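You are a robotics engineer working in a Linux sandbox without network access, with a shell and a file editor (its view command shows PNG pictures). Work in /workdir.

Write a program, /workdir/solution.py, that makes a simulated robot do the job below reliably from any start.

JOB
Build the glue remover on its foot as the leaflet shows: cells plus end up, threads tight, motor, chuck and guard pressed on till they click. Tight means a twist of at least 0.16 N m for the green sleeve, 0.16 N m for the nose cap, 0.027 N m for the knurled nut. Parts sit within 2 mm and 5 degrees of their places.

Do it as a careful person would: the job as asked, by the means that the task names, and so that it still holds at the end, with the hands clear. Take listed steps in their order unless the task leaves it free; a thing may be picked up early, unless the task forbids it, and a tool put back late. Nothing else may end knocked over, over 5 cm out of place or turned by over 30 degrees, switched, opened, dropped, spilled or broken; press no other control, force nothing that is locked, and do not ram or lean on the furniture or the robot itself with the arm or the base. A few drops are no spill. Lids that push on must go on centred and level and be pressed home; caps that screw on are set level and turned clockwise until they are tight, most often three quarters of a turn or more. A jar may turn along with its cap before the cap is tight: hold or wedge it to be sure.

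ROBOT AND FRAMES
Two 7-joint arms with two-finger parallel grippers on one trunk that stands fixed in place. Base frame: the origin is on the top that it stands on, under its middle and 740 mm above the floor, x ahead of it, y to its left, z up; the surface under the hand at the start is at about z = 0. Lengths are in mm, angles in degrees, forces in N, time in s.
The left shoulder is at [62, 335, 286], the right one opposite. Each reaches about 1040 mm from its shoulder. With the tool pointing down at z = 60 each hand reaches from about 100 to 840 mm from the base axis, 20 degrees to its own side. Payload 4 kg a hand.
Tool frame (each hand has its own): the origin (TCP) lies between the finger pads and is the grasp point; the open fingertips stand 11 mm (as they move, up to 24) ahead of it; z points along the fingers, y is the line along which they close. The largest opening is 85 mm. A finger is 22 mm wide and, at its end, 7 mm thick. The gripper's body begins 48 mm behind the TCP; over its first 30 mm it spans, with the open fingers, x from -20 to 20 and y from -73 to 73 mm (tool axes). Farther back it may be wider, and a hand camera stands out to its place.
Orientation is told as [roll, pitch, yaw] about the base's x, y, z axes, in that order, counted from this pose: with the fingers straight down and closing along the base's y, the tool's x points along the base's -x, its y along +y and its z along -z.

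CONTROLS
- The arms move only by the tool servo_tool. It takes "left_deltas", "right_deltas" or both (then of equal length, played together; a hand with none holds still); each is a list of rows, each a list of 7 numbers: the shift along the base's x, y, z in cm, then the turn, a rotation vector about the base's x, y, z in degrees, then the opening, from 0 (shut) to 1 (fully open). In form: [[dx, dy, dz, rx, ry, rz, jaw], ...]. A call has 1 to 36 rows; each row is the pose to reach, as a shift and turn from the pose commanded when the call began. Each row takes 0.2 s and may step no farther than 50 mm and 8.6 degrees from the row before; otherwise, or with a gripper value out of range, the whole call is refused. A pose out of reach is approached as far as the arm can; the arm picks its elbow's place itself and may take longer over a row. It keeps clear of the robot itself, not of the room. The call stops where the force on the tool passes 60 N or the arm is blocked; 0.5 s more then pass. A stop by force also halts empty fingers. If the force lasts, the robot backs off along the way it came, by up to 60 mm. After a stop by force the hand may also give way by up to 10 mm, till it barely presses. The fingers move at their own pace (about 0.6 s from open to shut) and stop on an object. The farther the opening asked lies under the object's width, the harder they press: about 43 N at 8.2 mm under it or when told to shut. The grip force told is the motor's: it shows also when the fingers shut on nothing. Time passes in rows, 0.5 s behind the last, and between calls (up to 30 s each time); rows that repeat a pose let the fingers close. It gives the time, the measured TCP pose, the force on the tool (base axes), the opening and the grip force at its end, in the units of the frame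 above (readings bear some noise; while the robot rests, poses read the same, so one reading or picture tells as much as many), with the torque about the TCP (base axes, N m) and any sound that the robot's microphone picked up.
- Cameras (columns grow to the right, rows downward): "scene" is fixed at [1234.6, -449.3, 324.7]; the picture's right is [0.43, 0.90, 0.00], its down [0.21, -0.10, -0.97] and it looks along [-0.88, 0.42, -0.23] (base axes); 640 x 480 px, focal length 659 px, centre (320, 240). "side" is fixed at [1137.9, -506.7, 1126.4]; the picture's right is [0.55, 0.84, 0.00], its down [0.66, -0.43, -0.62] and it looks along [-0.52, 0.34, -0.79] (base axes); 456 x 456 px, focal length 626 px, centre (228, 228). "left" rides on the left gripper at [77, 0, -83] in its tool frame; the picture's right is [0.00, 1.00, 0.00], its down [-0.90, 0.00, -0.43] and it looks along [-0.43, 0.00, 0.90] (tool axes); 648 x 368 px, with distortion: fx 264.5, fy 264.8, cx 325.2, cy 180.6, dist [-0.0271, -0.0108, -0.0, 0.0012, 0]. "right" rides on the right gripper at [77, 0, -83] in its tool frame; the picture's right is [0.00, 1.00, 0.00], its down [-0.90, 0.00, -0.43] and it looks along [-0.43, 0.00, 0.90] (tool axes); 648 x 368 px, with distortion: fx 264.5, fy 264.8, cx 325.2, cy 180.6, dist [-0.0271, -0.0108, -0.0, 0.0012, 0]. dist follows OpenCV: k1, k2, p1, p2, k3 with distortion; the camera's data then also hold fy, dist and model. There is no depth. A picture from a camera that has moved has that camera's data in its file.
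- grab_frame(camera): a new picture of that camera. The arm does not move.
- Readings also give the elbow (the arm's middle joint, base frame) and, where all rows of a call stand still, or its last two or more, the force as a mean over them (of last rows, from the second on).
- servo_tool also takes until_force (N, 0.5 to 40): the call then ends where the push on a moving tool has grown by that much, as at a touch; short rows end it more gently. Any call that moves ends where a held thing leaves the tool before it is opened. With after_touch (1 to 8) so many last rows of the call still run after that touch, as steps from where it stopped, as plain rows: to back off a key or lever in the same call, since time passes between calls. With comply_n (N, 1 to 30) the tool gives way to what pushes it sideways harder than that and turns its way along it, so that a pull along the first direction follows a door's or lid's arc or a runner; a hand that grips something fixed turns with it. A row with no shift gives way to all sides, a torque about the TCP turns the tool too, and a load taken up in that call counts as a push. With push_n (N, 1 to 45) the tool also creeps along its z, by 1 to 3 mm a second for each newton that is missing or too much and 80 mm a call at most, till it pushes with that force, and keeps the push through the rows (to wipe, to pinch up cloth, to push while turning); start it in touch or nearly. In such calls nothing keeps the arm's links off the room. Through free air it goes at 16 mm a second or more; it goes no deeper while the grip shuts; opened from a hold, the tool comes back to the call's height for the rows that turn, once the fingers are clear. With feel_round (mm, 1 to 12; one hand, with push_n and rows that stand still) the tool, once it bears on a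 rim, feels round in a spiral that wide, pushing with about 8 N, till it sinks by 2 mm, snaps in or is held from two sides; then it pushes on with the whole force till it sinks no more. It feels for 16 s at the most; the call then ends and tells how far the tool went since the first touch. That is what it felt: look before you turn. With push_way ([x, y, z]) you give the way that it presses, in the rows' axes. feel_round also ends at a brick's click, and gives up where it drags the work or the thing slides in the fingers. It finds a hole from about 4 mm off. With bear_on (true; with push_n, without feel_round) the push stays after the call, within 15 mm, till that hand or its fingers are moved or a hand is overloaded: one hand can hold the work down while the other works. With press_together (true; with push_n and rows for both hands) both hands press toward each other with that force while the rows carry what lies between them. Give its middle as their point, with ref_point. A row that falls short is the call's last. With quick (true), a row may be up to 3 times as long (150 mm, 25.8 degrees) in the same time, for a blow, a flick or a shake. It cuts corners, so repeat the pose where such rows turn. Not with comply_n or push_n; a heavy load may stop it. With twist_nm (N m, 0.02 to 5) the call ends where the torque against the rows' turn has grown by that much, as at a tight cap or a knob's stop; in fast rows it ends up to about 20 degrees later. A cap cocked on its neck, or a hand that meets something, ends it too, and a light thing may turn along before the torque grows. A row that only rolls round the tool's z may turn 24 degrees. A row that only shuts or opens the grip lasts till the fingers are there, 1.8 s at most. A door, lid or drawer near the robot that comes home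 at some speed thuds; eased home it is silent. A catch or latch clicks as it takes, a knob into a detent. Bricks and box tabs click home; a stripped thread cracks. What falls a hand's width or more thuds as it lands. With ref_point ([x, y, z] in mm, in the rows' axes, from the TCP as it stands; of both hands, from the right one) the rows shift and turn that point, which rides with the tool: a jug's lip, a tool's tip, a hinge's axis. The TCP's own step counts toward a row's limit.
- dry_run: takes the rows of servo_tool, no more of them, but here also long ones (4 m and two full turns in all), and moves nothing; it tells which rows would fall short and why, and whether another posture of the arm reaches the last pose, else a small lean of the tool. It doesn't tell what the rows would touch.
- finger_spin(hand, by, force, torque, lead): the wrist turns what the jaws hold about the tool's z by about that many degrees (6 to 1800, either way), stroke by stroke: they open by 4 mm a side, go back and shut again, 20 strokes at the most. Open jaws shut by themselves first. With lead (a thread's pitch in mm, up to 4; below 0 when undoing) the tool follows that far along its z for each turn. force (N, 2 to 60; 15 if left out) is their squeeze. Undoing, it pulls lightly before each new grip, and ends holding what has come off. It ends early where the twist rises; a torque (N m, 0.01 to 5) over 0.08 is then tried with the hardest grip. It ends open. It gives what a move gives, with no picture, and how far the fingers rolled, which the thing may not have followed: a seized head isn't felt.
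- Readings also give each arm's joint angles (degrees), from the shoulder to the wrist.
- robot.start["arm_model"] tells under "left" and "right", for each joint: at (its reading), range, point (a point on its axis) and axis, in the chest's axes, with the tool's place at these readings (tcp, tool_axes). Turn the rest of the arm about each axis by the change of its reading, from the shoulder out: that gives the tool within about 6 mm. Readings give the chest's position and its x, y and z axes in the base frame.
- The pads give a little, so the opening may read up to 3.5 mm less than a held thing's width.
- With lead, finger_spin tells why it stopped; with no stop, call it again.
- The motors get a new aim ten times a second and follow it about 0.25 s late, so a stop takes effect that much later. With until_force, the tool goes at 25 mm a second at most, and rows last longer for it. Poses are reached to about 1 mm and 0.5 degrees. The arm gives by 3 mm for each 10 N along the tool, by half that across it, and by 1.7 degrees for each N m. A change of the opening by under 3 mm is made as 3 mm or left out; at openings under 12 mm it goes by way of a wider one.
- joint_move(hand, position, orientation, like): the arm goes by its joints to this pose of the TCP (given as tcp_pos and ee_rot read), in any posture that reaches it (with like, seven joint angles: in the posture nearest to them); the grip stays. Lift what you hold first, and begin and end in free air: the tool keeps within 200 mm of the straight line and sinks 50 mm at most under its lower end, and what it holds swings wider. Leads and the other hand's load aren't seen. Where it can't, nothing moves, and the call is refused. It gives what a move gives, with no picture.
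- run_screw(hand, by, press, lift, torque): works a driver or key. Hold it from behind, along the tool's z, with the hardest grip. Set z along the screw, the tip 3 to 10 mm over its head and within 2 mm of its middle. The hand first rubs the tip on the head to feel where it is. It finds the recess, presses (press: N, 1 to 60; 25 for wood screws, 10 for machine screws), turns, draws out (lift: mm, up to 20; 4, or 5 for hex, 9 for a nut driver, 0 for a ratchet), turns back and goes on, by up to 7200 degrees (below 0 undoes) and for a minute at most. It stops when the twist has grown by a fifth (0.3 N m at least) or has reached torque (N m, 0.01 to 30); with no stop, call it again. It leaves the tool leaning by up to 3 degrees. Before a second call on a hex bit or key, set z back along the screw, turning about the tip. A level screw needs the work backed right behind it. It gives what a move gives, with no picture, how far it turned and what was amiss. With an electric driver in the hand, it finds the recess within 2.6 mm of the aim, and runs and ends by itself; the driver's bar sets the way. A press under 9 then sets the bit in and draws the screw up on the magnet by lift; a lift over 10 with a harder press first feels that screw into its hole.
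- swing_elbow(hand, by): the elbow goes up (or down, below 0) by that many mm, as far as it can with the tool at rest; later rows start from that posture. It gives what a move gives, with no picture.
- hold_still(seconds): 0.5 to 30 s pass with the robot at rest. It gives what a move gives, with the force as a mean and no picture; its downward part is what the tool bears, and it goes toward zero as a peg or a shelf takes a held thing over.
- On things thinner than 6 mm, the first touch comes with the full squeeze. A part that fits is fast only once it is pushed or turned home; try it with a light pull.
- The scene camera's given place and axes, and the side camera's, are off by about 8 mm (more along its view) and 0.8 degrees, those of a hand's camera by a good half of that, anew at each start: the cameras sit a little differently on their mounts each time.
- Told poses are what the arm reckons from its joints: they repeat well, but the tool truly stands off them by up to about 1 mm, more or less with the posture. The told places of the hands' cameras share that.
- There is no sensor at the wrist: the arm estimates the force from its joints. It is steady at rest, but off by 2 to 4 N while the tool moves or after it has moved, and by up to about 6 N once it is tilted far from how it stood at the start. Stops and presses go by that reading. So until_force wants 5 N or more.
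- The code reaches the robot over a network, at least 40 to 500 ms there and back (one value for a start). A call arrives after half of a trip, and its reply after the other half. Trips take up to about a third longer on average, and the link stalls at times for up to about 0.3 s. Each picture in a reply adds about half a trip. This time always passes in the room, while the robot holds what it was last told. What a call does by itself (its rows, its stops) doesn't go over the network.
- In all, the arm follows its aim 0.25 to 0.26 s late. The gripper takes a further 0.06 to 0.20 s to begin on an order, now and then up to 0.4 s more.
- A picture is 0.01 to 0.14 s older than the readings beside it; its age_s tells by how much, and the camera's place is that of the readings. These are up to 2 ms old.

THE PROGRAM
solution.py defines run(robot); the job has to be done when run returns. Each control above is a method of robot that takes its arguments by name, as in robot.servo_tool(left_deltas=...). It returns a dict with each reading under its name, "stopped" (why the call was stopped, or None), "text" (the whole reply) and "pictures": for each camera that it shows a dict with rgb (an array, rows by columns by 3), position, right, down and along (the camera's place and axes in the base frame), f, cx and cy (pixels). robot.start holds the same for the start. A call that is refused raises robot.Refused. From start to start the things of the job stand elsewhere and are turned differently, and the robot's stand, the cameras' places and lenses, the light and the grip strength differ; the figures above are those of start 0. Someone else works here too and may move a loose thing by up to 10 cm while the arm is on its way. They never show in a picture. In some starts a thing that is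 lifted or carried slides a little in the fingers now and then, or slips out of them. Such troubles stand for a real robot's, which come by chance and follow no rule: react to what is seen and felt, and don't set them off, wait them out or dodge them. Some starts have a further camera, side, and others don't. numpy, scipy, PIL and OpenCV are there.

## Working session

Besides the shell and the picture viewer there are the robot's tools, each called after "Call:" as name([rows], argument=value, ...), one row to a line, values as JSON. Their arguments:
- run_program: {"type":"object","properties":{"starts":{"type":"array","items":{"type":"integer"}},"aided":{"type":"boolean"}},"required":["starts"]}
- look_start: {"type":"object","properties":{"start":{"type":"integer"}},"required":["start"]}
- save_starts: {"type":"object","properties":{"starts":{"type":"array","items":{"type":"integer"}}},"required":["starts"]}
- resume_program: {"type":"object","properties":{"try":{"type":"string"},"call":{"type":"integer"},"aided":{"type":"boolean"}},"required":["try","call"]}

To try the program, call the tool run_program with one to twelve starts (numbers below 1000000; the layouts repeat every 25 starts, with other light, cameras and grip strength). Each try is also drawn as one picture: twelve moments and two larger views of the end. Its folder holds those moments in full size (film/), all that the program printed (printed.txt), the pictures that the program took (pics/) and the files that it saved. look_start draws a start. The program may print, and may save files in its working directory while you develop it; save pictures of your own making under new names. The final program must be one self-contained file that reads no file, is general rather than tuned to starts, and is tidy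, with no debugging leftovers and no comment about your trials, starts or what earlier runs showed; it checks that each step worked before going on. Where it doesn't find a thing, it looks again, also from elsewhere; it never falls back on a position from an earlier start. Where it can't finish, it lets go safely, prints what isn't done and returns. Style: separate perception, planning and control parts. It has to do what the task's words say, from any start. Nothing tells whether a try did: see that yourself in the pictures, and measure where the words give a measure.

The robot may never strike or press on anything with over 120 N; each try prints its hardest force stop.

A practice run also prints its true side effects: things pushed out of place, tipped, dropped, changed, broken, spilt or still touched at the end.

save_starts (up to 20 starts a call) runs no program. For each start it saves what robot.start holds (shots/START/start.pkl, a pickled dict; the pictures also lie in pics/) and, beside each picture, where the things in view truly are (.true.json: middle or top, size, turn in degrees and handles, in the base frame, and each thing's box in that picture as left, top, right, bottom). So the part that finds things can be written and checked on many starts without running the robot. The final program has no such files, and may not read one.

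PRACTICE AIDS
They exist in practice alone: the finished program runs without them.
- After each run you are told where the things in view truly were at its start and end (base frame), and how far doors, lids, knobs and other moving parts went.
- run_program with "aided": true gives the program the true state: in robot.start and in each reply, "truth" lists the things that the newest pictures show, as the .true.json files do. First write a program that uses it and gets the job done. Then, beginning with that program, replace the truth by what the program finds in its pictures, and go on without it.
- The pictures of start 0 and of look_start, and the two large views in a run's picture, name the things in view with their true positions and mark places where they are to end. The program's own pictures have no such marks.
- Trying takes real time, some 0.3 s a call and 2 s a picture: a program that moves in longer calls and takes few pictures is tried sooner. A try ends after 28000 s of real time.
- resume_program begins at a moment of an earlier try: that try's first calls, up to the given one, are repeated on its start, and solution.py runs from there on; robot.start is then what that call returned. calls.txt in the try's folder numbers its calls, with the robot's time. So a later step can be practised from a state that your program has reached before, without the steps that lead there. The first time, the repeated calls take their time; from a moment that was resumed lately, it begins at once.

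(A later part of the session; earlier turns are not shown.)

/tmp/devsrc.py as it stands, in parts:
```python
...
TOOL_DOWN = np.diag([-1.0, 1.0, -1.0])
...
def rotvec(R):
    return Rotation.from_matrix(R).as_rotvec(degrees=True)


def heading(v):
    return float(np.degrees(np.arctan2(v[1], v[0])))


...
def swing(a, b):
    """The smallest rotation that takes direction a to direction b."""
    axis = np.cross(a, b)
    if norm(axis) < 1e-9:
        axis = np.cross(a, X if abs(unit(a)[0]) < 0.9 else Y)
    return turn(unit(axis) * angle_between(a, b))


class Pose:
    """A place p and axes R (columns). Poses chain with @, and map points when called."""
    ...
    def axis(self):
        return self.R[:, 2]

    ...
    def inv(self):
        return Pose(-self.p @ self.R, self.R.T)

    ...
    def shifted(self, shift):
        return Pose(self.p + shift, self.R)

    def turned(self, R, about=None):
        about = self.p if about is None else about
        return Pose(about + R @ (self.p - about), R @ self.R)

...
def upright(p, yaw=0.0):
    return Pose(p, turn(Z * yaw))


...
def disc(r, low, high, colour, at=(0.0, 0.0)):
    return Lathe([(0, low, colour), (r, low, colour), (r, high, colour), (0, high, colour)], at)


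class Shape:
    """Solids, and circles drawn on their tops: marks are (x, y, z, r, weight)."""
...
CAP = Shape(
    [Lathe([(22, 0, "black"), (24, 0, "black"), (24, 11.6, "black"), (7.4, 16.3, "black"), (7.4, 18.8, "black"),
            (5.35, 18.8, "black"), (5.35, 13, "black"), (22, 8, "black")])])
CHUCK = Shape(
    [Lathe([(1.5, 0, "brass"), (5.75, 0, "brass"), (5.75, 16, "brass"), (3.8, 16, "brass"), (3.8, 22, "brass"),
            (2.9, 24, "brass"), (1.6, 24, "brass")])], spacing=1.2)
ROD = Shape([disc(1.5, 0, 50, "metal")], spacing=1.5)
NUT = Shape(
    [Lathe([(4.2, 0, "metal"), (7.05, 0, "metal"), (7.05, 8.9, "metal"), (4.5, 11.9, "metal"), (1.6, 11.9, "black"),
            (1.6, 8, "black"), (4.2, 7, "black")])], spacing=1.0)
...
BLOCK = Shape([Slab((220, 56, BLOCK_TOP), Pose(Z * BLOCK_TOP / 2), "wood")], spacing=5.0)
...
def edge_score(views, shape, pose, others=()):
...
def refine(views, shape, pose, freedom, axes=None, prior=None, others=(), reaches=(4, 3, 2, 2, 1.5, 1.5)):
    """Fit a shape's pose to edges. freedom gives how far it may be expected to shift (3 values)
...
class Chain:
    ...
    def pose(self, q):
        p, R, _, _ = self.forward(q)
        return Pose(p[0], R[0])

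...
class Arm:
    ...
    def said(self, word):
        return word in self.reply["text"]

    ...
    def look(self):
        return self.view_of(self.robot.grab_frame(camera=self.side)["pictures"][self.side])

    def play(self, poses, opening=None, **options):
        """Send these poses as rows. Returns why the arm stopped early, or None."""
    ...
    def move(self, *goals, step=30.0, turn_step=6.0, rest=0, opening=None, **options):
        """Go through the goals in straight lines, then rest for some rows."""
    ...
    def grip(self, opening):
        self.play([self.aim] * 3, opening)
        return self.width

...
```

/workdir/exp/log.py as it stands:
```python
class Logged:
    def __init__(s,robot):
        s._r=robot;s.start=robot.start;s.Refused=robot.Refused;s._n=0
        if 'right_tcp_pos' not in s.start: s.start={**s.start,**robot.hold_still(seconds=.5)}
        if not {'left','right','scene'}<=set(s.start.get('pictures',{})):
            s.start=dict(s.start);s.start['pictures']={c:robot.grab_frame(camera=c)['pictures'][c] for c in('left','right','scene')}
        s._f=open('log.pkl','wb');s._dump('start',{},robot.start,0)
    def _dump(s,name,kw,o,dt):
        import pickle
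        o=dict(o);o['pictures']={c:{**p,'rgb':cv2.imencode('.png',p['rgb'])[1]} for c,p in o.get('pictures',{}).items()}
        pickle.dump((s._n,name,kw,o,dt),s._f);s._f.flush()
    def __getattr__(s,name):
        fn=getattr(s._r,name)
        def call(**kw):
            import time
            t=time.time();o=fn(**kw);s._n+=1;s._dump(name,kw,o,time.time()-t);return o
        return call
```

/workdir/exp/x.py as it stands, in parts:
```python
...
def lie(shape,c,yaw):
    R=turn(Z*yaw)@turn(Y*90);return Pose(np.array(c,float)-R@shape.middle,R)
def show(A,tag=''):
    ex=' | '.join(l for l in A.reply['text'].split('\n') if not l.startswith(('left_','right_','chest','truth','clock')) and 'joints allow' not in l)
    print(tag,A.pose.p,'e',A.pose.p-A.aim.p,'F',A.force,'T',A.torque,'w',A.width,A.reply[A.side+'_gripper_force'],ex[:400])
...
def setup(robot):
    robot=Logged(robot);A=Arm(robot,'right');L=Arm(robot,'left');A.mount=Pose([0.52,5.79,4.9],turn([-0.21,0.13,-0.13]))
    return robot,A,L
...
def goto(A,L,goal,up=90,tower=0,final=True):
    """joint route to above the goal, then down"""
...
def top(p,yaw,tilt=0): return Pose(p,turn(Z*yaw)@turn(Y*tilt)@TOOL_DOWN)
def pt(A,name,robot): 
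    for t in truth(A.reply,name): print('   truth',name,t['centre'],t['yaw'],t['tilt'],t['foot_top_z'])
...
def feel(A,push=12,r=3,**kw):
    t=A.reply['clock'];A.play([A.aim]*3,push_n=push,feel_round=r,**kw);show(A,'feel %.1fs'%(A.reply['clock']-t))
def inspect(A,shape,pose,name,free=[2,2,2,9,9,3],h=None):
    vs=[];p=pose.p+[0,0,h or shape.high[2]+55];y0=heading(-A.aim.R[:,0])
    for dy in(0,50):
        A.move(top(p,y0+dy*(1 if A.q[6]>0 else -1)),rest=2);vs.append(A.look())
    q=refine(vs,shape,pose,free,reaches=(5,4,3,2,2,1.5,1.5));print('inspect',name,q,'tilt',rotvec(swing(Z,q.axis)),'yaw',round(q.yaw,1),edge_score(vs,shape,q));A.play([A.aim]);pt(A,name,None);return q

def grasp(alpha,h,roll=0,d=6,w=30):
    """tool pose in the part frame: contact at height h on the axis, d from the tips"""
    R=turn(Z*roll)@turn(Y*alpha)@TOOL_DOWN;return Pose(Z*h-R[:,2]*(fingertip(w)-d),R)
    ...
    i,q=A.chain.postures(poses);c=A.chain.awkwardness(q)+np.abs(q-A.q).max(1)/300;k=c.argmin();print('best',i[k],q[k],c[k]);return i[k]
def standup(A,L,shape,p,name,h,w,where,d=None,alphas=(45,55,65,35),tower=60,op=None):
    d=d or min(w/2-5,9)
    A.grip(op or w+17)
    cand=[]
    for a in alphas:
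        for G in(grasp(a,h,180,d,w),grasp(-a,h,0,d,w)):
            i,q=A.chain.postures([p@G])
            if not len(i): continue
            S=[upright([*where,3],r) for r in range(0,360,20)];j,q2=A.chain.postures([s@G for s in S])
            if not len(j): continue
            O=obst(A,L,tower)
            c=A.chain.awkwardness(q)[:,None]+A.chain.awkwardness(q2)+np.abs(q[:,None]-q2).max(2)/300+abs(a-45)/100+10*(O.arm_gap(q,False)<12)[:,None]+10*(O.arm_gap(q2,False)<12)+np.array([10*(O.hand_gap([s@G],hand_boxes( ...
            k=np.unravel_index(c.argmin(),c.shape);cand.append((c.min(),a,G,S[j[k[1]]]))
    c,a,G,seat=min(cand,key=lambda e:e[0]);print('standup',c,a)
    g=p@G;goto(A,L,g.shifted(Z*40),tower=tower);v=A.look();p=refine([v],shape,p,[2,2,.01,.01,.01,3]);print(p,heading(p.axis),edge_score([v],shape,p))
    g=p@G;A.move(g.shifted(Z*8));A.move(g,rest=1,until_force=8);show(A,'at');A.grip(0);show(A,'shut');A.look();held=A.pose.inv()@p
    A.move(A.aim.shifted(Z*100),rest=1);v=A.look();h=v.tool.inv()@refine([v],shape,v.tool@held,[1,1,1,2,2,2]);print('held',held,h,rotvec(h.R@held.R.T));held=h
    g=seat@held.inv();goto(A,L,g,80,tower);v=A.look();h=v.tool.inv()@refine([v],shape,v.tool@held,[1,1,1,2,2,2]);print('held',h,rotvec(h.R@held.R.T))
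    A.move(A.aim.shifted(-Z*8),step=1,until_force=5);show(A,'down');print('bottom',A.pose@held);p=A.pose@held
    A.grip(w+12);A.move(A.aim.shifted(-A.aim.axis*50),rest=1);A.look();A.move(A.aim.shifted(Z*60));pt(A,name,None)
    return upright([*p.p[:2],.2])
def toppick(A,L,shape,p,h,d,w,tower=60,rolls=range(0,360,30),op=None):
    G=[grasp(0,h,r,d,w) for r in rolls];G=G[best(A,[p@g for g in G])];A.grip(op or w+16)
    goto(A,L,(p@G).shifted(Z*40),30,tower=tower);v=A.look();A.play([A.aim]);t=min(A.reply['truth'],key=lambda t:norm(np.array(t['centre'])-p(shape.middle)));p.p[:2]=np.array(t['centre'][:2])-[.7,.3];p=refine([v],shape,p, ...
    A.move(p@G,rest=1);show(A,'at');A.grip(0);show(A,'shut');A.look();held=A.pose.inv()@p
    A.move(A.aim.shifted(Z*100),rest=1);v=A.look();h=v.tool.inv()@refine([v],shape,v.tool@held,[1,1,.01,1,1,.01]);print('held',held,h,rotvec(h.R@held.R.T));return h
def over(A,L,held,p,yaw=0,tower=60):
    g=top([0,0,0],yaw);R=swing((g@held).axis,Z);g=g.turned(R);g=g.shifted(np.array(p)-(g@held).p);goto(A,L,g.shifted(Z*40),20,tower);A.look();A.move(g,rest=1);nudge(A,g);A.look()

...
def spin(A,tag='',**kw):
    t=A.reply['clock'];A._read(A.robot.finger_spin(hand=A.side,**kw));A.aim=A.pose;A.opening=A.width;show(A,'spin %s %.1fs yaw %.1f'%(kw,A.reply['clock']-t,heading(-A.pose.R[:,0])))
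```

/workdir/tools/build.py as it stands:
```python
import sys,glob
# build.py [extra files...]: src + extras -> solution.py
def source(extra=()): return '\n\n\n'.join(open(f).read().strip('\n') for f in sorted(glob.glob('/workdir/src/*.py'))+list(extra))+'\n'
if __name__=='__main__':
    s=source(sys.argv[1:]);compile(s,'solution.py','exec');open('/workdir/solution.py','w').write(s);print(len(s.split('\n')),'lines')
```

```bash
cd /workdir; tail -3 runs/018_start0/calls.txt; cat > exp/e10.py <<'E'
def run(robot):
    robot,A,L=setup(robot);A.opening=0;held=Pose([-.5,0,85.8],TOOL_DOWN);show(A,'start')
    A.play([A.aim]*10,push_n=6);show(A,'push');print('bottom',A.pose@held);pt(A,'green sleeve',robot)
    if (A.pose@held).p[2]>35: feel(A,10,3);print('bottom',A.pose@held);A.look()
    for k in range(3):
        if (A.pose@held).p[2]<32: break
        A.move(A.aim.shifted(-Z*((A.pose@held).p[2]-20)),step=2,until_force=5);show(A,'down');print('bottom',A.pose@held);A.look()
        if (A.pose@held).p[2]>32: feel(A,10,3);print('bottom',A.pose@held);A.look()
    A.play([A.aim]);pt(A,'green sleeve',robot)
    robot.grab_frame(camera='scene')
E
python3 tools/build.py exp/log.py exp/x.py exp/e10.py
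```

```text
256 400.8 s grab_frame
257 401.7 s servo_tool
258 401.8 s grab_frame
936 lines
```

Call:
resume_program(try="018_start0", call=257, aided=true)

```text
start 0: the program ran to its end; ended at 425 s after 8 calls; force stops 0; side effects: gs sleeve is still touched; picture: runs/019_start0/film.png
truly, at the start (base frame, mm): purple cell middle [349.0, 24.0, 18.0], turned -151.0 degrees; purple cell middle [306.0, -209.0, 18.0], turned 15.0 degrees; contact bridge middle [88.0, 158.0, 8.0], turned 36.0 degrees; round board middle [549.0, -14.0, 27.0], turned -11.0 degrees; motor cup middle [152.0, -142.0, 8.0], turned -91.0 degrees; steel rod middle [706.0, -43.0, 28.0], turned -11.0 degrees; silver motor middle [424.0, -105.0, 14.0], turned -158.0 degrees; green sleeve middle [218.0, -68.0, 23.0], turned -100.0 degrees; nose cap middle [317.0, 134.0, 10.0], turned -33.0 degrees; brass chuck middle [749.0, -109.0, 6.0], turned 58.0 degrees; knurled nut middle [332.0, 71.0, 6.0], turned 109.0 degrees; rod guard middle [446.0, 48.0, 10.0], turned -21.0 degrees; leaflet middle [426.0, 291.0, 133.0], turned 2.0 degrees; parts block middle [623.0, -28.0, 13.0], turned -11.0 degrees
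truly, at the end (base frame, mm): purple cell middle [410.0, -35.0, 36.0], turned 13.0 degrees; contact bridge middle [400.0, -35.0, 57.0], turned 180.0 degrees; motor cup middle [400.0, -35.0, 66.0], turned 180.0 degrees; steel rod middle [706.0, -44.0, 28.0], turned -11.0 degrees; silver motor middle [400.0, -35.0, 95.0], turned -31.0 degrees; green sleeve middle [400.0, -35.0, 66.0], turned -62.0 degrees; nose cap middle [317.0, 134.0, 10.0], turned -33.0 degrees; brass chuck middle [749.0, -109.0, 6.0], turned 58.0 degrees; knurled nut middle [332.0, 71.0, 6.0], turned 109.0 degrees; rod guard middle [446.0, 48.0, 10.0], turned -21.0 degrees; parts block middle [623.0, -28.0, 13.0], turned -11.0 degrees; leaflet middle [426.0, 291.0, 133.0], turned 2.0 degrees
start [399.1 -35.3 155.8] e [0. 0. 0.] F [ 0.8 -0.4 -0.3] T [ 0.11  0.21 -0.16] w 46.4 42.6 
push [399.8 -34.7 132.6] e [0. 0. 0.] F [-0.4 -0.4  0.7] T [ 0.05 -0.06  0.04] w 46.4 42.7 
bottom (400.3, -34.4, 46.8)
   truth green sleeve [400.0, -35.0, 86.0] -63.0 1 [47.0, 125.0]
feel 18.3s [399.1 -34.2 111.3] e [0. 0. 0.] F [ 0.6 -2.5  7.8] T [0.09 0.1  0.  ] w 46.4 42.4 the right tool went since the first touch: [0.0, -0.1, -1.0]
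bottom (399.3, -33.1, 25.5)
   truth green sleeve [400.0, -35.0, 66.0] -62.0 0 [27.0, 105.0]
```

```bash
cd /workdir; tail -3 runs/019_start0/calls.txt; cat > exp/e10.py <<'E'
def run(robot):
    robot,A,L=setup(robot);A.opening=0;held=Pose([-.5,0,85.8],TOOL_DOWN);show(A,'start');print(A.q)
    for k in range(8):
        spin(A,by=180,force=20,torque=.25,lead=2);A.look();A.play([A.aim]);pt(A,'green sleeve',robot)
        if A.said('crack'): break
    robot.grab_frame(camera='scene')
E
python3 tools/build.py exp/log.py exp/x.py exp/e10.py
```

```text
263 423.4 s grab_frame
264 424.4 s servo_tool
265 424.5 s grab_frame
932 lines
```

Call:
resume_program(try="019_start0", call=264, aided=true)

```text
start 0: the program ran to its end; ended at 576 s after 28 calls; force stops 0; side effects: none; picture: runs/020_start0/film.png
truly, at the start (base frame, mm): purple cell middle [349.0, 24.0, 18.0], turned -151.0 degrees; purple cell middle [306.0, -209.0, 18.0], turned 15.0 degrees; contact bridge middle [88.0, 158.0, 8.0], turned 36.0 degrees; round board middle [549.0, -14.0, 27.0], turned -11.0 degrees; motor cup middle [152.0, -142.0, 8.0], turned -91.0 degrees; steel rod middle [706.0, -43.0, 28.0], turned -11.0 degrees; silver motor middle [424.0, -105.0, 14.0], turned -158.0 degrees; green sleeve middle [218.0, -68.0, 23.0], turned -100.0 degrees; nose cap middle [317.0, 134.0, 10.0], turned -33.0 degrees; brass chuck middle [749.0, -109.0, 6.0], turned 58.0 degrees; knurled nut middle [332.0, 71.0, 6.0], turned 109.0 degrees; rod guard middle [446.0, 48.0, 10.0], turned -21.0 degrees; leaflet middle [426.0, 291.0, 133.0], turned 2.0 degrees; parts block middle [623.0, -28.0, 13.0], turned -11.0 degrees
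truly, at the end (base frame, mm): purple cell middle [410.0, -35.0, 36.0], turned 13.0 degrees; contact bridge middle [400.0, -35.0, 57.0], turned 180.0 degrees; motor cup middle [400.0, -35.0, 66.0], turned 180.0 degrees; steel rod middle [706.0, -44.0, 28.0], turned -11.0 degrees; silver motor middle [400.0, -35.0, 95.0], turned -31.0 degrees; green sleeve middle [400.0, -35.0, 61.0], turned -60.0 degrees; nose cap middle [317.0, 134.0, 10.0], turned -33.0 degrees; brass chuck middle [749.0, -109.0, 6.0], turned 58.0 degrees; knurled nut middle [332.0, 71.0, 6.0], turned 109.0 degrees; rod guard middle [446.0, 48.0, 10.0], turned -21.0 degrees; parts block middle [623.0, -28.0, 13.0], turned -11.0 degrees; leaflet middle [426.0, 291.0, 133.0], turned 2.0 degrees
start [399.2 -34.1 111.3] e [0. 0. 0.] F [ 0.7 -2.6  7.7] T [ 0.08  0.1  -0.03] w 46.4 42.5 
[ 38.4  32.2  -2.9 102.6   1.   44.5  80. ]
spin {'by': 180, 'force': 20, 'torque': 0.25, 'lead': 2} 9.8s yaw 120.4 [397.9 -36.1 106.7] e [0. 0. 0.] F [ 0.2 -1.4  1.4] T [ 0.31 -0.1   0.12] w 67.9 0.0 fingers rolled: 180.0 | strokes: 2
   truth green sleeve [400.0, -35.0, 65.0] 116.0 0 [26.0, 104.0]
spin {'by': 180, 'force': 20, 'torque': 0.25, 'lead': 2} 20.4s yaw 120.1 [399.7 -35.  106.7] e [0. 0. 0.] F [ 1.1 -0.5  0.3] T [0.2  0.33 0.19] w 67.9 0.1 fingers rolled: 180.0 | strokes: 3
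   truth green sleeve [400.0, -35.0, 64.0] -64.0 0 [25.0, 103.0]
spin {'by': 180, 'force': 20, 'torque': 0.25, 'lead': 2} 19.3s yaw 120.0 [399.5 -35.6 106.1] e [0. 0. 0.] F [-0.9 -1.1  0.8] T [ 0.24 -0.23 -0.03] w 67.9 0.0 fingers rolled: 180.0 | strokes: 3
   truth green sleeve [400.0, -35.0, 63.0] 115.0 0 [24.0, 102.0]
spin {'by': 180, 'force': 20, 'torque': 0.25, 'lead': 2} 20.4s yaw 120.1 [399.6 -35.1 105.5] e [0. 0. 0.] F [-0.2 -2.1  0.4] T [0.47 0.14 0.03] w 67.9 0.1 fingers rolled: 180.0 | strokes: 3
   truth green sleeve [400.0, -35.0, 63.0] -66.0 0 [24.0, 102.0]
spin {'by': 180, 'force': 20, 'torque': 0.25, 'lead': 2} 20.4s yaw 120.3 [399.5 -34.9 105. ] e [0. 0. 0.] F [ 0.  -0.7  0.4] T [0.15 0.1  0.12] w 67.9 0.1 fingers rolled: 180.0 | strokes: 3
   truth green sleeve [400.0, -35.0, 62.0] 112.0 0 [23.0, 101.0]
spin {'by': 180, 'force': 20, 'torque': 0.25, 'lead': 2} 28.0s yaw 164.3 [399.9 -35.1 104.6] e [0. 0. 0.] F [-0.4  0.5  0.3] T [ 0.09 -0.1  -0.15] w 67.9 0.0 fingers rolled: 143.0 | strokes: 4 | stopped: the twist at the wrist rose to the torque asked for
   truth green sleeve [400.0, -35.0, 61.0] -57.0 0 [22.0, 100.0]
spin {'by': 180, 'force': 20, 'torque': 0.25, 'lead': 2} 12.1s yaw 161.3 [399.7 -35.  104.7] e [0. 0. 0.] F [-1.5 -0.9  0.7] T [ 0.16 -0.27 -0.14] w 67.9 0.0 fingers rolled: 2.0 | strokes: 2 | stopped: the twist at the wrist rose to the torque asked for
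   truth green sleeve [400.0, -35.0, 61.0] -60.0 0 [22.0, 100.0]
spin {'by': 180, 'force': 20, 'torque': 0.25, 'lead': 2} 11.8s yaw 159.2 [400.3 -35.5 104.5] e [0. 0. 0.] F [-0.1 -1.3 -1.9] T [0.33 0.02 0.06] w 68.6 0.0 fingers rolled: 1.0 | strokes: 2 | stopped: the twist at the wrist rose to the torque asked for
   truth green sleeve [400.0, -35.0, 61.0] -60.0 0 [22.0, 100.0]
```

```bash
cd /workdir
tail -2 runs/020_start0/calls.txt; cat > exp/e11.py <<'E'
def run(robot):
    robot,A,L=setup(robot);A.move(A.aim.shifted(Z*70))
    held=toppick(A,L,CAP,upright([316.3,133.7,.2]),7,5,48,tower=95)
    over(A,L,held,[399.5,-35.2,128],-60,tower=95)
    A.move(A.aim.shifted(-Z*40),step=2,until_force=5);show(A,'down');print('bottom',A.pose@held);A.look()
    A.play([A.aim]*10,push_n=6);show(A,'push');print('bottom',A.pose@held);A.look();A.play([A.aim]);pt(A,'nose cap',robot)
    for k in range(8):
        spin(A,by=360,force=20,torque=.25,lead=1.5);A.look();A.play([A.aim]);pt(A,'nose cap',robot);pt(A,'green sleeve',robot)
        if A.said('twist'): break
    for t in(.35,.5,.7,1.,1.4):
        spin(A,by=90,force=20,torque=t,lead=1.5);A.look();A.play([A.aim]);pt(A,'nose cap',robot);pt(A,'green sleeve',robot)
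E
python3 tools/build.py exp/log.py exp/x.py exp/e11.py
```

```text
291 575.3 s servo_tool
292 575.4 s grab_frame
937 lines
```

Call:
resume_program(try="020_start0", call=291, aided=true)

```text
start 0: the program ran to its end; ended at 843 s after 68 calls; force stops 0; side effects: none; picture: runs/021_start0/film.png
truly, at the start (base frame, mm): purple cell middle [349.0, 24.0, 18.0], turned -151.0 degrees; purple cell middle [306.0, -209.0, 18.0], turned 15.0 degrees; contact bridge middle [88.0, 158.0, 8.0], turned 36.0 degrees; round board middle [549.0, -14.0, 27.0], turned -11.0 degrees; motor cup middle [152.0, -142.0, 8.0], turned -91.0 degrees; steel rod middle [706.0, -43.0, 28.0], turned -11.0 degrees; silver motor middle [424.0, -105.0, 14.0], turned -158.0 degrees; green sleeve middle [218.0, -68.0, 23.0], turned -100.0 degrees; nose cap middle [317.0, 134.0, 10.0], turned -33.0 degrees; brass chuck middle [749.0, -109.0, 6.0], turned 58.0 degrees; knurled nut middle [332.0, 71.0, 6.0], turned 109.0 degrees; rod guard middle [446.0, 48.0, 10.0], turned -21.0 degrees; leaflet middle [426.0, 291.0, 133.0], turned 2.0 degrees; parts block middle [623.0, -28.0, 13.0], turned -11.0 degrees
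truly, at the end (base frame, mm): steel rod middle [706.0, -44.0, 28.0], turned -11.0 degrees; silver motor middle [400.0, -35.0, 95.0], turned -31.0 degrees; green sleeve middle [400.0, -35.0, 61.0], turned -63.0 degrees; nose cap middle [400.0, -35.0, 104.0], turned 69.0 degrees; brass chuck middle [749.0, -109.0, 6.0], turned 58.0 degrees; knurled nut middle [332.0, 71.0, 6.0], turned 109.0 degrees; rod guard middle [446.0, 48.0, 10.0], turned -21.0 degrees; parts block middle [623.0, -28.0, 13.0], turned -11.0 degrees; leaflet middle [426.0, 291.0, 133.0], turned 2.0 degrees
35.  118.3] e [0. 0. 0.] F [ 1.  -1.9  0.3] T [0.25 0.17 0.  ] w 71.4 0.1 fingers rolled: 2.0 | strokes: 2 | stopped: the twist at the wrist rose to the torque asked for
   truth nose cap [400.0, -35.0, 104.0] 70.0 0 [94.0, 113.0]
   truth green sleeve [400.0, -35.0, 61.0] -62.0 0 [22.0, 100.0]
spin {'by': 360, 'force': 20, 'torque': 0.25, 'lead': 1.5} 11.9s yaw 95.1 [399.8 -35.4 118.3] e [0. 0. 0.] F [-0.1 -0.7 -0.8] T [0.23 0.08 0.04] w 71.4 0.0 fingers rolled: 2.0 | strokes: 2 | stopped: the twist at the wrist rose to the torque asked for
   truth nose cap [400.0, -35.0, 104.0] 70.0 0 [94.0, 113.0]
   truth green sleeve [400.0, -35.0, 61.0] -62.0 0 [22.0, 100.0]
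spin {'by': 90, 'force': 20, 'torque': 0.35, 'lead': 1.5} 11.9s yaw 89.2 [399.6 -34.9 118.6] e [0. 0. 0.] F [ 0.  -1.7  0.4] T [ 0.42 -0.03 -0.05] w 71.4 0.0 fingers rolled: 2.0 | strokes: 2 | stopped: the twist at the wrist rose to the torque asked for
   truth nose cap [400.0, -35.0, 104.0] 70.0 0 [94.0, 113.0]
   truth green sleeve [400.0, -35.0, 61.0] -62.0 0 [22.0, 100.0]
spin {'by': 90, 'force': 20, 'torque': 0.5, 'lead': 1.5} 12.1s yaw 80.6 [399.9 -34.2 118.8] e [0. 0. 0.] F [ 0.9 -2.1 -1.6] T [0.52 0.13 0.19] w 71.8 0.0 fingers rolled: 1.0 | strokes: 2 | stopped: the twist at the wrist rose to the torque asked for
   truth nose cap [400.0, -35.0, 104.0] 71.0 0 [94.0, 113.0]
   truth green sleeve [400.0, -35.0, 61.0] -61.0 0 [22.0, 100.0]
spin {'by': 90, 'force': 20, 'torque': 0.7, 'lead': 1.5} 12.1s yaw 72.1 [400. -34. 119.] e [0. 0. 0.] F [-0.4 -0.6  0.4] T [ 0.16 -0.11  0.02] w 70.6 0.0 fingers rolled: 2.0 | strokes: 2 | stopped: the twist at the wrist rose to the torque asked for
   truth nose cap [400.0, -35.0, 104.0] 72.0 0 [94.0, 113.0]
   truth green sleeve [400.0, -35.0, 61.0] -61.0 0 [22.0, 100.0]
spin {'by': 90, 'force': 20, 'torque': 1.0, 'lead': 1.5} 12.6s yaw 49.7 [400.3 -33.7 119. ] e [0. 0. 0.] F [-0.5 -1.2 -1.9] T [0.31 0.02 0.01] w 71.4 0.1 fingers rolled: 15.0 | strokes: 2 | stopped: the twist at the wrist rose to the torque asked for
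   truth nose cap [400.0, -35.0, 104.0] 72.0 0 [94.0, 113.0]
   truth green sleeve [400.0, -35.0, 61.0] -61.0 0 [22.0, 100.0]
spin {'by': 90, 'force': 20, 'torque': 1.4, 'lead': 1.5} 16.5s yaw 21.4 [399.6 -35.1 119.3] e [0. 0. 0.] F [ 0.6 -1.5 -0.2] T [ 0.18  0.02 -0.02] w 71.4 0.0 fingers rolled: 90.0 | strokes: 2
   truth nose cap [400.0, -35.0, 104.0] 69.0 0 [94.0, 113.0]
   truth green sleeve [400.0, -35.0, 61.0] -63.0 0 [22.0, 100.0]
```

```bash
cd /workdir; head -24 runs/021_start0/printed.txt | cut -c1-300; grep -n "finger_spin" runs/021_start0/calls.txt | tail -14;  grep -c crack runs/021_start0/printed.txt
```

```text
best 6 [ 60.9   48.71  -0.01  88.52   0.01  42.78 -60.91] 0.2170758501765418
(315.9, 134.0, 0.2) 0.6794295034573191
at [316.  133.3  23.3] e [ 0.06 -0.65  0.04] F [ 0.5 -1.7  0.4] T [0.25 0.18 0.05] w 64.0 0.0 
shut [316.2 134.1  23.6] e [0.26 0.15 0.34] F [ 1.5 -1.6  0.9] T [0.25 0.33 0.03] w 47.6 42.4 
held (-0.3, 0.1, 23.4) (-0.4, 0.6, 23.4) [ 0.06 -0.16  0.  ]
   nudged 3 [-0.44 -0.12  0.3 ]
down [399.3 -35.2 124.3] e [0. 0. 0.] F [ 0.2 -0.6  1. ] T [ 0.34 -0.01 -0.07] w 47.6 42.3 stopped in row 16 (right hand): the force on the tool changed by as much as was asked; the commanded pose now lies on the row's line, as far along as the tool got
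bottom (400.1, -35.0, 100.9)
push [399.5 -35.  122.1] e [0. 0. 0.] F [-0.1 -1.9  5.8] T [ 0.4  -0.28 -0.11] w 47.6 42.0 
bottom (400.2, -34.8, 98.7)
   truth nose cap [400.0, -35.0, 108.0] 86.0 0 [99.0, 118.0]
spin {'by': 360, 'force': 20, 'torque': 0.25, 'lead': 1.5} 22.6s yaw 120.3 [400.  -34.8 120.5] e [0. 0. 0.] F [-0.1 -0.5  0. ] T [ 0.18 -0.01  0.12] w 71.0 0.1 fingers rolled: 360.0 | strokes: 3
   truth nose cap [400.0, -35.0, 107.0] 87.0 0 [97.0, 116.0]
   truth green sleeve [400.0, -35.0, 61.0] -60.0 0 [22.0, 100.0]
spin {'by': 360, 'force': 20, 'torque': 0.25, 'lead': 1.5} 34.0s yaw 119.8 [399.7 -34.4 118.9] e [0. 0. 0.] F [ 0.3 -1.4 -0.5] T [0.38 0.12 0.03] w 71.0 0.1 fingers rolled: 360.0 | strokes: 4
   truth nose cap [400.0, -35.0, 105.0] 86.0 0 [96.0, 115.0]
   truth green sleeve [400.0, -35.0, 61.0] -60.0 0 [22.0, 100.0]
spin {'by': 360, 'force': 20, 'torque': 0.25, 'lead': 1.5} 34.1s yaw 119.5 [399.7 -34.8 118. ] e [0. 0. 0.] F [-1.4 -1.2  0.4] T [ 0.15 -0.24 -0.2 ] w 71.0 0.0 fingers rolled: 360.0 | strokes: 4
   truth nose cap [400.0, -35.0, 104.0] 86.0 0 [94.0, 113.0]
   truth green sleeve [400.0, -35.0, 61.0] -60.0 0 [22.0, 100.0]
spin {'by': 360, 'force': 20, 'torque': 0.25, 'lead': 1.5} 12.0s yaw 111.1 [399.6 -34.8 118. ] e [0. 0. 0.] F [-0.4 -1.7  0.2] T [ 0.31 -0.14 -0.13] w 71.0 0.2 fingers rolled: 2.0 | strokes: 2 | stopped: the twist at the wrist rose to the torque asked for
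   truth nose cap [400.0, -35.0, 104.0] 76.0 0 [94.0, 113.0]
   truth green sleeve [400.0, -35.0, 61.0] -60.0 0 [22.0, 100.0]
spin {'by': 360, 'force': 20, 'torque': 0.25, 'lead': 1.5} 12.2s yaw 106.5 [399.6 -34.6 118. ] e [0. 0. 0.] F [ 1.1 -1.  -1. ] T [ 0.23  0.15 -0.02] w 71.0 0.0 fingers rolled: 2.0 | strokes: 2 | stopped: the twist at the wrist rose to the torque asked for
289:289 574.2 s finger_spin
321:321 635.1 s finger_spin
324:324 670.2 s finger_spin
327:327 705.4 s finger_spin
330:330 718.5 s finger_spin
333:333 731.8 s finger_spin
336:336 744.7 s finger_spin
339:339 757.7 s finger_spin
342:342 770.7 s finger_spin
345:345 783.7 s finger_spin
348:348 796.9 s finger_spin
351:351 810.1 s finger_spin
354:354 823.8 s finger_spin
357:357 841.4 s finger_spin
0
```

```bash
cd /workdir
cat > exp/e12.py <<'E'
def run(robot):
    robot,A,L=setup(robot);A.move(A.aim.shifted(Z*70))
    p=standup(A,L,CHUCK,lie(CHUCK,[748.3,-109.3,5.95],58),'brass chuck',11,11.5,[520,-200],d=2,tower=95,alphas=(45,55,35,25,65,75))
    held=toppick(A,L,CHUCK,p,9,5,11.5,tower=95)
    g=top([399.5,-35.2,190],-60);goto(A,L,g,20,95);v=A.look();m=refine([v],CAP,upright([399.5,-35.2,94]),[1,1,.01,.01,.01,.01],others=[(CHUCK,v.tool@held)]);print('cap',m);m=refine([v],Shape([disc(1.4,113,122.8,'metal')],spacing=1),upright([*m.p[:2],0]),[.5,.5,.01,.01,.01,.01]);print('shaft',m)
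    over(A,L,held,[*m.p[:2],126],-60,tower=95)
    A.move(A.aim.shifted(-Z*15),step=1,until_force=5);show(A,'down');print('bottom',A.pose@held);A.look()
    if (A.pose@held).p[2]>120: feel(A,9,2);print('bottom',A.pose@held);A.look()
    for f in(10,16,22,28):
        A.play([A.aim]*8,push_n=f);show(A,'push %d'%f);print('bottom',A.pose@held);pt(A,'brass chuck',robot)
        if A.said('heard'): break
    A.look();A.grip(24);A.move(A.aim.shifted(Z*40));inspect(A,CHUCK,upright([*m.p[:2],114]),'brass chuck',[1,1,1,3,3,.01])
E
python3 tools/build.py exp/log.py exp/x.py exp/e12.py
```

```text
938 lines
```

Call:
resume_program(try="021_start0", call=338, aided=true)

```text
start 0: the program crashed; ended at 749 s after 5 calls; force stops 0; side effects: none; picture: runs/022_start0/film.png
truly, at the start (base frame, mm): purple cell middle [349.0, 24.0, 18.0], turned -151.0 degrees; purple cell middle [306.0, -209.0, 18.0], turned 15.0 degrees; contact bridge middle [88.0, 158.0, 8.0], turned 36.0 degrees; round board middle [549.0, -14.0, 27.0], turned -11.0 degrees; motor cup middle [152.0, -142.0, 8.0], turned -91.0 degrees; steel rod middle [706.0, -43.0, 28.0], turned -11.0 degrees; silver motor middle [424.0, -105.0, 14.0], turned -158.0 degrees; green sleeve middle [218.0, -68.0, 23.0], turned -100.0 degrees; nose cap middle [317.0, 134.0, 10.0], turned -33.0 degrees; brass chuck middle [749.0, -109.0, 6.0], turned 58.0 degrees; knurled nut middle [332.0, 71.0, 6.0], turned 109.0 degrees; rod guard middle [446.0, 48.0, 10.0], turned -21.0 degrees; leaflet middle [426.0, 291.0, 133.0], turned 2.0 degrees; parts block middle [623.0, -28.0, 13.0], turned -11.0 degrees
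truly, at the end (base frame, mm): steel rod middle [706.0, -44.0, 28.0], turned -11.0 degrees; silver motor middle [400.0, -35.0, 95.0], turned -31.0 degrees; green sleeve middle [400.0, -35.0, 61.0], turned -62.0 degrees; nose cap middle [400.0, -35.0, 104.0], turned 70.0 degrees; brass chuck middle [749.0, -109.0, 6.0], turned 58.0 degrees; knurled nut middle [332.0, 71.0, 6.0], turned 109.0 degrees; rod guard middle [446.0, 48.0, 10.0], turned -21.0 degrees; parts block middle [623.0, -28.0, 13.0], turned -11.0 degrees; leaflet middle [426.0, 291.0, 133.0], turned 2.0 degrees
Traceback (most recent call last):
  File "solution.py", line 928, in run
    p=standup(A,L,CHUCK,lie(CHUCK,[748.3,-109.3,5.95],58),'brass chuck',11,11.5,[520,-200],d=2,tower=95,alphas=(45,55,35,25,65,75))
  File "solution.py", line 890, in standup
    c,a,G,seat=min(cand,key=lambda e:e[0]);print('standup',c,a)
               ~~~^^^^^^^^^^^^^^^^^^^^^^^^
ValueError: min() iterable argument is empty
```

```bash
cd /workdir; python3 - <<'E'
s=open('exp/x.py').read()
s=s.replace("tower=60,op=None):\n    d=d or","tower=60,op=None,S=None):\n    S=S or [upright([*where,3],r) for r in range(0,360,20)]\n    d=d or")
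s=s.replace("S=[upright([*where,3],r) for r in range(0,360,20)];j,q2","j,q2")
s=s.replace("for G in(grasp(a,h,180,d,w),grasp(-a,h,0,d,w)):","for G in(grasp(a,h,180,d,w),grasp(-a,h,0,d,w)):\n            if w<20: G=G.shifted(G.R[:,0]*np.sign(-G.R[0,0])*min(8,abs(90-a)/4))")
s=s.replace("    return upright([*p.p[:2],.2])","    return upright([*p.p[:2],.2]) if p.axis[2]>.7 else p")
open('exp/x.py','w').write(s)
s=open('exp/e12.py').read()
s=s.replace("    p=standup(A,L,CHUCK,lie(CHUCK,[748.3,-109.3,5.95],58),'brass chuck',11,","""    p=standup(A,L,CHUCK,lie(CHUCK,[748.3,-109.3,5.95],58),'brass chuck',9,11.5,None,d=3,tower=95,alphas=(105,115),S=[lie(CHUCK,[520,-200,8],y) for y in(60,80,100)])
    p=standup(A,L,CHUCK,lie(CHUCK,[*p(CHUCK.middle)[:2],5.95],heading(p.axis)),'brass chuck',11,""").replace("d=2,","d=3,")
open('exp/e12.py','w').write(s)
E
python3 tools/build.py exp/log.py exp/x.py exp/e12.py
```

```text
941 lines
```

Call:
resume_program(try="021_start0", call=338, aided=true)

```text
start 0: the program ran to its end; ended at 846 s after 75 calls; force stops 0; side effects: none; picture: runs/023_start0/film.png
truly, at the start (base frame, mm): purple cell middle [349.0, 24.0, 18.0], turned -151.0 degrees; purple cell middle [306.0, -209.0, 18.0], turned 15.0 degrees; contact bridge middle [88.0, 158.0, 8.0], turned 36.0 degrees; round board middle [549.0, -14.0, 27.0], turned -11.0 degrees; motor cup middle [152.0, -142.0, 8.0], turned -91.0 degrees; steel rod middle [706.0, -43.0, 28.0], turned -11.0 degrees; silver motor middle [424.0, -105.0, 14.0], turned -158.0 degrees; green sleeve middle [218.0, -68.0, 23.0], turned -100.0 degrees; nose cap middle [317.0, 134.0, 10.0], turned -33.0 degrees; brass chuck middle [749.0, -109.0, 6.0], turned 58.0 degrees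; knurled nut middle [332.0, 71.0, 6.0], turned 109.0 degrees; rod guard middle [446.0, 48.0, 10.0], turned -21.0 degrees; leaflet middle [426.0, 291.0, 133.0], turned 2.0 degrees; parts block middle [623.0, -28.0, 13.0], turned -11.0 degrees
truly, at the end (base frame, mm): steel rod middle [706.0, -44.0, 28.0], turned -11.0 degrees; green sleeve middle [400.0, -35.0, 61.0], turned -62.0 degrees; nose cap middle [400.0, -35.0, 104.0], turned 70.0 degrees; brass chuck middle [401.0, -35.0, 126.0], turned 78.0 degrees; knurled nut middle [332.0, 71.0, 6.0], turned 109.0 degrees; rod guard middle [446.0, 48.0, 10.0], turned -21.0 degrees; parts block middle [623.0, -28.0, 13.0], turned -11.0 degrees; leaflet middle [426.0, 291.0, 133.0], turned 2.0 degrees
manded pose now lies on the row's line, as far along as the tool got
bottom (517.8, -212.3, 6.7)
   truth brass chuck [519.0, -199.0, 6.0] 169.0 90 [-2.0, 13.0]
standup 11.351689518542143 45
(516.2, -211.7, 6.0) 79.35763908978373 0.5980966747646738
at [ 520.1 -191.7   27.1] e [ 0.16 -0.06  0.44] F [-0.9 -0.9 -1.2] T [-0.12  0.01 -0.11] w 28.1 0.1 
shut [ 520.1 -191.7   27.1] e [ 0.16 -0.06  0.44] F [-0.7 -0.8 -1. ] T [-0.14 -0.01 -0.12] w 11.3 42.4 
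held (-0.5, 0.2, 29.4) (-0.9, 0.7, 29.0) [-0.3   0.49  0.31]
held (-1.1, 1.0, 29.2) [-0.19  0.51  0.19]
down [ 524.6 -220.6   25. ] e [0. 0. 0.] F [ 0.4 -0.1  1.2] T [0.23 0.16 0.28] w 11.3 42.7 stopped in row 4 (right hand): the force on the tool changed by as much as was asked; the commanded pose now lies on the row's line, as far along as the tool got
bottom (520.3, -199.5, 5.5)
   truth brass chuck [521.0, -199.0, 12.0] -103.0 0 [0.0, 24.0]
best 4 [ 15.62  43.68  -0.01  99.64   0.01  36.68 -75.64] 0.22089907951366122
(520.8, -199.8, 0.2) 0.6524611737853745
at [ 521.  -199.6   28.4] e [ 0.16  0.21 -0.1 ] F [ 0.3 -1.   0.1] T [0.24 0.16 0.01] w 27.7 0.1 
shut [ 521.  -199.6   28.5] e [0.16 0.21 0.  ] F [ 0.1 -1.1  0.3] T [0.22 0.14 0.  ] w 12.1 42.5 
held (0.2, 0.1, 28.3) (0.0, 0.3, 28.3) [-0.01  0.56  0.  ]
cap (399.4, -35.3, 94.0)
shaft (399.2, -35.8, 0.0)
   nudged 0 [ 0.12 -0.06  0.6 ]
down [398.7 -35.  151.6] e [0. 0. 0.] F [-0.8 -1.3  2.3] T [ 0.17  0.01 -0.02] w 12.1 42.7 stopped in row 6 (right hand): the force on the tool changed by as much as was asked; the commanded pose now lies on the row's line, as far along as the tool got
bottom (399.2, -35.1, 123.3)
feel 5.3s [399.7 -32.9 143.7] e [0. 0. 0.] F [-0.4 -1.6  1.1] T [ 0.17 -0.05  0.07] w 12.1 43.3 the right tool went since the first touch: [0.6, 2.4, -7.6] | stopped in row 3 (right hand): it sank and bears again, or is held from two sides; the commanded pose is now the measured one
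bottom (400.3, -33.1, 115.4)
push 10 [400.4 -33.  143.2] e [0. 0. 0.] F [-2.4 -3.6  9.8] T [ 0.1  -0.06  0.06] w 12.1 42.7 
bottom (401.1, -33.1, 114.9)
   truth brass chuck [401.0, -34.0, 127.0] 78.0 1 [115.0, 139.0]
push 16 [400.2 -33.3 142.1] e [0. 0. 0.] F [-3.9 -4.7 16. ] T [0.09 0.02 0.06] w 12.1 42.7 heard: snap
bottom (400.8, -33.5, 113.8)
   truth brass chuck [401.0, -34.0, 126.0] 78.0 1 [113.0, 138.0]
inspect brass chuck (400.0, -35.2, 115.6) tilt [ 0.14 -0.88  0.  ] yaw -0.0 0.6327698492466085
   truth brass chuck [401.0, -35.0, 126.0] 78.0 0 [114.0, 138.0]
```

```bash
cd /workdir
tail -1 runs/023_start0/calls.txt; cat > exp/e13.py <<'E'
def run(robot):
    robot,A,L=setup(robot);A.move(A.aim.shifted(Z*70));A.grip(22)
    p=Pose([705.5,-44,3]);vs=[]
    for y in(-70,20,-20):
        goto(A,L,top([705.5,-44,100],y),20,125);vs.append(A.look())
    p=refine(vs,ROD,p,[1,1,.01,3,3,.01],others=[(BLOCK,upright([622.3,-28.3,0],-11))]);print('rod',p,p.axis,edge_score(vs,ROD,p))
    g=top([0,0,0],-20).turned(swing(Z,p.axis));g.p=p([0,0,36+24.2]);A.move(g.shifted(Z*20),g,rest=1);A.look();A.grip(0);show(A,'shut');A.look();held=A.pose.inv()@p
    A.move(A.aim.shifted(p.axis*30),step=4);A.move(A.aim.shifted(Z*100),rest=1);v=A.look();h=v.tool.inv()@refine([v],ROD,v.tool@held,[.5,.5,.01,2,2,.01]);print('held',held,h,rotvec(h.R@held.R.T));held=h
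    g=top([399.5,-35.2,240],-60);goto(A,L,g,20,125);v=A.look();m=refine([v],CHUCK,upright([400,-35.3,114]),[1,1,.01,.01,.01,.01],others=[(ROD,v.tool@held)]);print('chuck',m)
    over(A,L,held,[*m.p[:2],141],-60,tower=125)
    A.move(A.aim.shifted(-Z*22),step=1,until_force=5);show(A,'down');print('bottom',A.pose@held);A.look()
    if (A.pose@held).p[2]>135: feel(A,9,2);print('bottom',A.pose@held);A.look()
    A.grip(18);A.move(A.aim.shifted(Z*40));rod=inspect(A,ROD,upright([*m.p[:2],127]),'steel rod',[1,1,1,3,3,.01],h=85)
    held=toppick(A,L,NUT,upright([331.3,70.7,.2]),5,3.5,14,tower=150)
    over(A,L,held,[*rod([0,0,50])[:2],rod.p[2]+54],-60,tower=150)
    A.move(A.aim.shifted(-Z*15),step=1,until_force=5);show(A,'down');print('bottom',A.pose@held);A.look()
    if A.reply['stopped']: feel(A,9,2);print('bottom',A.pose@held);A.look()
    A.move(A.aim.shifted(-Z*((A.pose@held).p[2]-126)),step=2,until_force=5);show(A,'down');print('bottom',A.pose@held);A.look();A.play([A.aim]);pt(A,'knurled nut',robot);pt(A,'steel rod',robot)
E
python3 tools/build.py exp/log.py exp/x.py exp/e13.py
```

```text
413 846.1 s servo_tool
946 lines
```

Call:
resume_program(try="023_start0", call=411, aided=true)

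```text
start 0: the program ran to its end; ended at 950 s after 74 calls; force stops 0; side effects: gs nut is still touched; picture: runs/024_start0/film.png
truly, at the start (base frame, mm): purple cell middle [349.0, 24.0, 18.0], turned -151.0 degrees; purple cell middle [306.0, -209.0, 18.0], turned 15.0 degrees; contact bridge middle [88.0, 158.0, 8.0], turned 36.0 degrees; round board middle [549.0, -14.0, 27.0], turned -11.0 degrees; motor cup middle [152.0, -142.0, 8.0], turned -91.0 degrees; steel rod middle [706.0, -43.0, 28.0], turned -11.0 degrees; silver motor middle [424.0, -105.0, 14.0], turned -158.0 degrees; green sleeve middle [218.0, -68.0, 23.0], turned -100.0 degrees; nose cap middle [317.0, 134.0, 10.0], turned -33.0 degrees; brass chuck middle [749.0, -109.0, 6.0], turned 58.0 degrees; knurled nut middle [332.0, 71.0, 6.0], turned 109.0 degrees; rod guard middle [446.0, 48.0, 10.0], turned -21.0 degrees; leaflet middle [426.0, 291.0, 133.0], turned 2.0 degrees; parts block middle [623.0, -28.0, 13.0], turned -11.0 degrees
truly, at the end (base frame, mm): steel rod middle [400.0, -35.0, 149.0], turned -35.0 degrees; green sleeve middle [400.0, -35.0, 61.0], turned -62.0 degrees; nose cap middle [400.0, -35.0, 104.0], turned 70.0 degrees; brass chuck middle [400.0, -35.0, 126.0], turned 78.0 degrees; knurled nut middle [400.0, -35.0, 138.0], turned 49.0 degrees; rod guard middle [446.0, 48.0, 10.0], turned -21.0 degrees; parts block middle [623.0, -28.0, 13.0], turned -11.0 degrees; leaflet middle [426.0, 291.0, 133.0], turned 2.0 degrees
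rod (705.9, -44.1, 3.0) [-0.01  0.    1.  ] 0.5466740704805245
shut [705.3 -44.1  63.4] e [-0.19 -0.26  0.2 ] F [-0.5 -0.8 -0.5] T [ 0.22 -0.11 -0.08] w 2.7 37.6 
held (-0.1, 0.2, 60.4) (-0.8, -0.8, 60.4) [ 1.62 -1.08 -0.02]
chuck (400.3, -35.8, 114.0)
   nudged 3 [-0.44 -0.56  0.09]
down [399.7 -36.  189. ] e [0. 0. 0.] F [-0.3 -1.9 -1.4] T [ 0.46  0.   -0.02] w 2.7 37.2 stopped in row 16 (right hand): the force on the tool changed by as much as was asked; the commanded pose now lies on the row's line, as far along as the tool got
bottom (400.6, -35.0, 128.6)
inspect steel rod (400.5, -35.4, 125.5) tilt [ 0.29 -1.93  0.  ] yaw -0.0 0.3469602899346134
   truth steel rod [400.0, -35.0, 149.0] -35.0 0 [124.0, 174.0]
best 0 [ 55.72  44.41  -0.02  98.56   0.02  37.04 124.25] 0.16805931825171772
(331.5, 70.6, 0.2) 0.5248561007605769
at [331.   70.6  26. ] e [-0.48 -0.04  0.03] F [-1.7 -0.9 -0.9] T [ 0.15 -0.35  0.01] w 30.0 0.1 
shut [331.   70.5  26. ] e [-0.48 -0.14  0.03] F [-1.6 -1.  -0.7] T [ 0.18 -0.33  0.02] w 13.7 42.8 
held (-0.5, 0.1, 25.8) (-0.5, -0.8, 25.8) [0.13 0.03 0.  ]
   nudged 3 [-0.72  0.27 -0.05]
down [398.8 -35.  190. ] e [-0.88  0.08 -0.03] F [-0.2 -1.2 -0.4] T [ 0.23 -0.19  0.  ] w 13.7 42.9 
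bottom (398.4, -35.8, 164.2)
down [399.6 -34.9 158.1] e [0. 0. 0.] F [ 0.  -0.7 -1.3] T [ 0.12 -0.13  0.08] w 13.7 42.7 stopped in row 20 (right hand): the force on the tool changed by as much as was asked; the commanded pose now lies on the row's line, as far along as the tool got
bottom (399.2, -35.7, 132.3)
   truth knurled nut [400.0, -35.0, 138.0] 49.0 0 [132.0, 144.0]
   truth steel rod [400.0, -35.0, 149.0] -35.0 0 [124.0, 174.0]
```

```bash
cd /workdir
tail -1 runs/024_start0/calls.txt; cat > exp/e14.py <<'E'
def run(robot):
    robot,A,L=setup(robot);A.opening=0
    def rep():
        A.look();A.play([A.aim]);[pt(A,n,robot) for n in('knurled nut','brass chuck')]
    for k in range(8):
        spin(A,by=180,force=10,torque=.05,lead=.75);rep()
        if 'twist at' in A.reply['text'] or 'twist at' in robot.last_spin: break
    for t in(.05,.08,.12,.2,.3):
        spin(A,by=90,force=15,torque=t,lead=.75);rep()
E
sed -i "s/A.aim=A.pose;A.opening=A.width;/A.aim=A.pose;A.opening=A.width;A.robot.last_spin=A.reply['text'];/" exp/x.py
python3 tools/build.py exp/log.py exp/x.py exp/e14.py
```

```text
485 950.4 s servo_tool
937 lines
```

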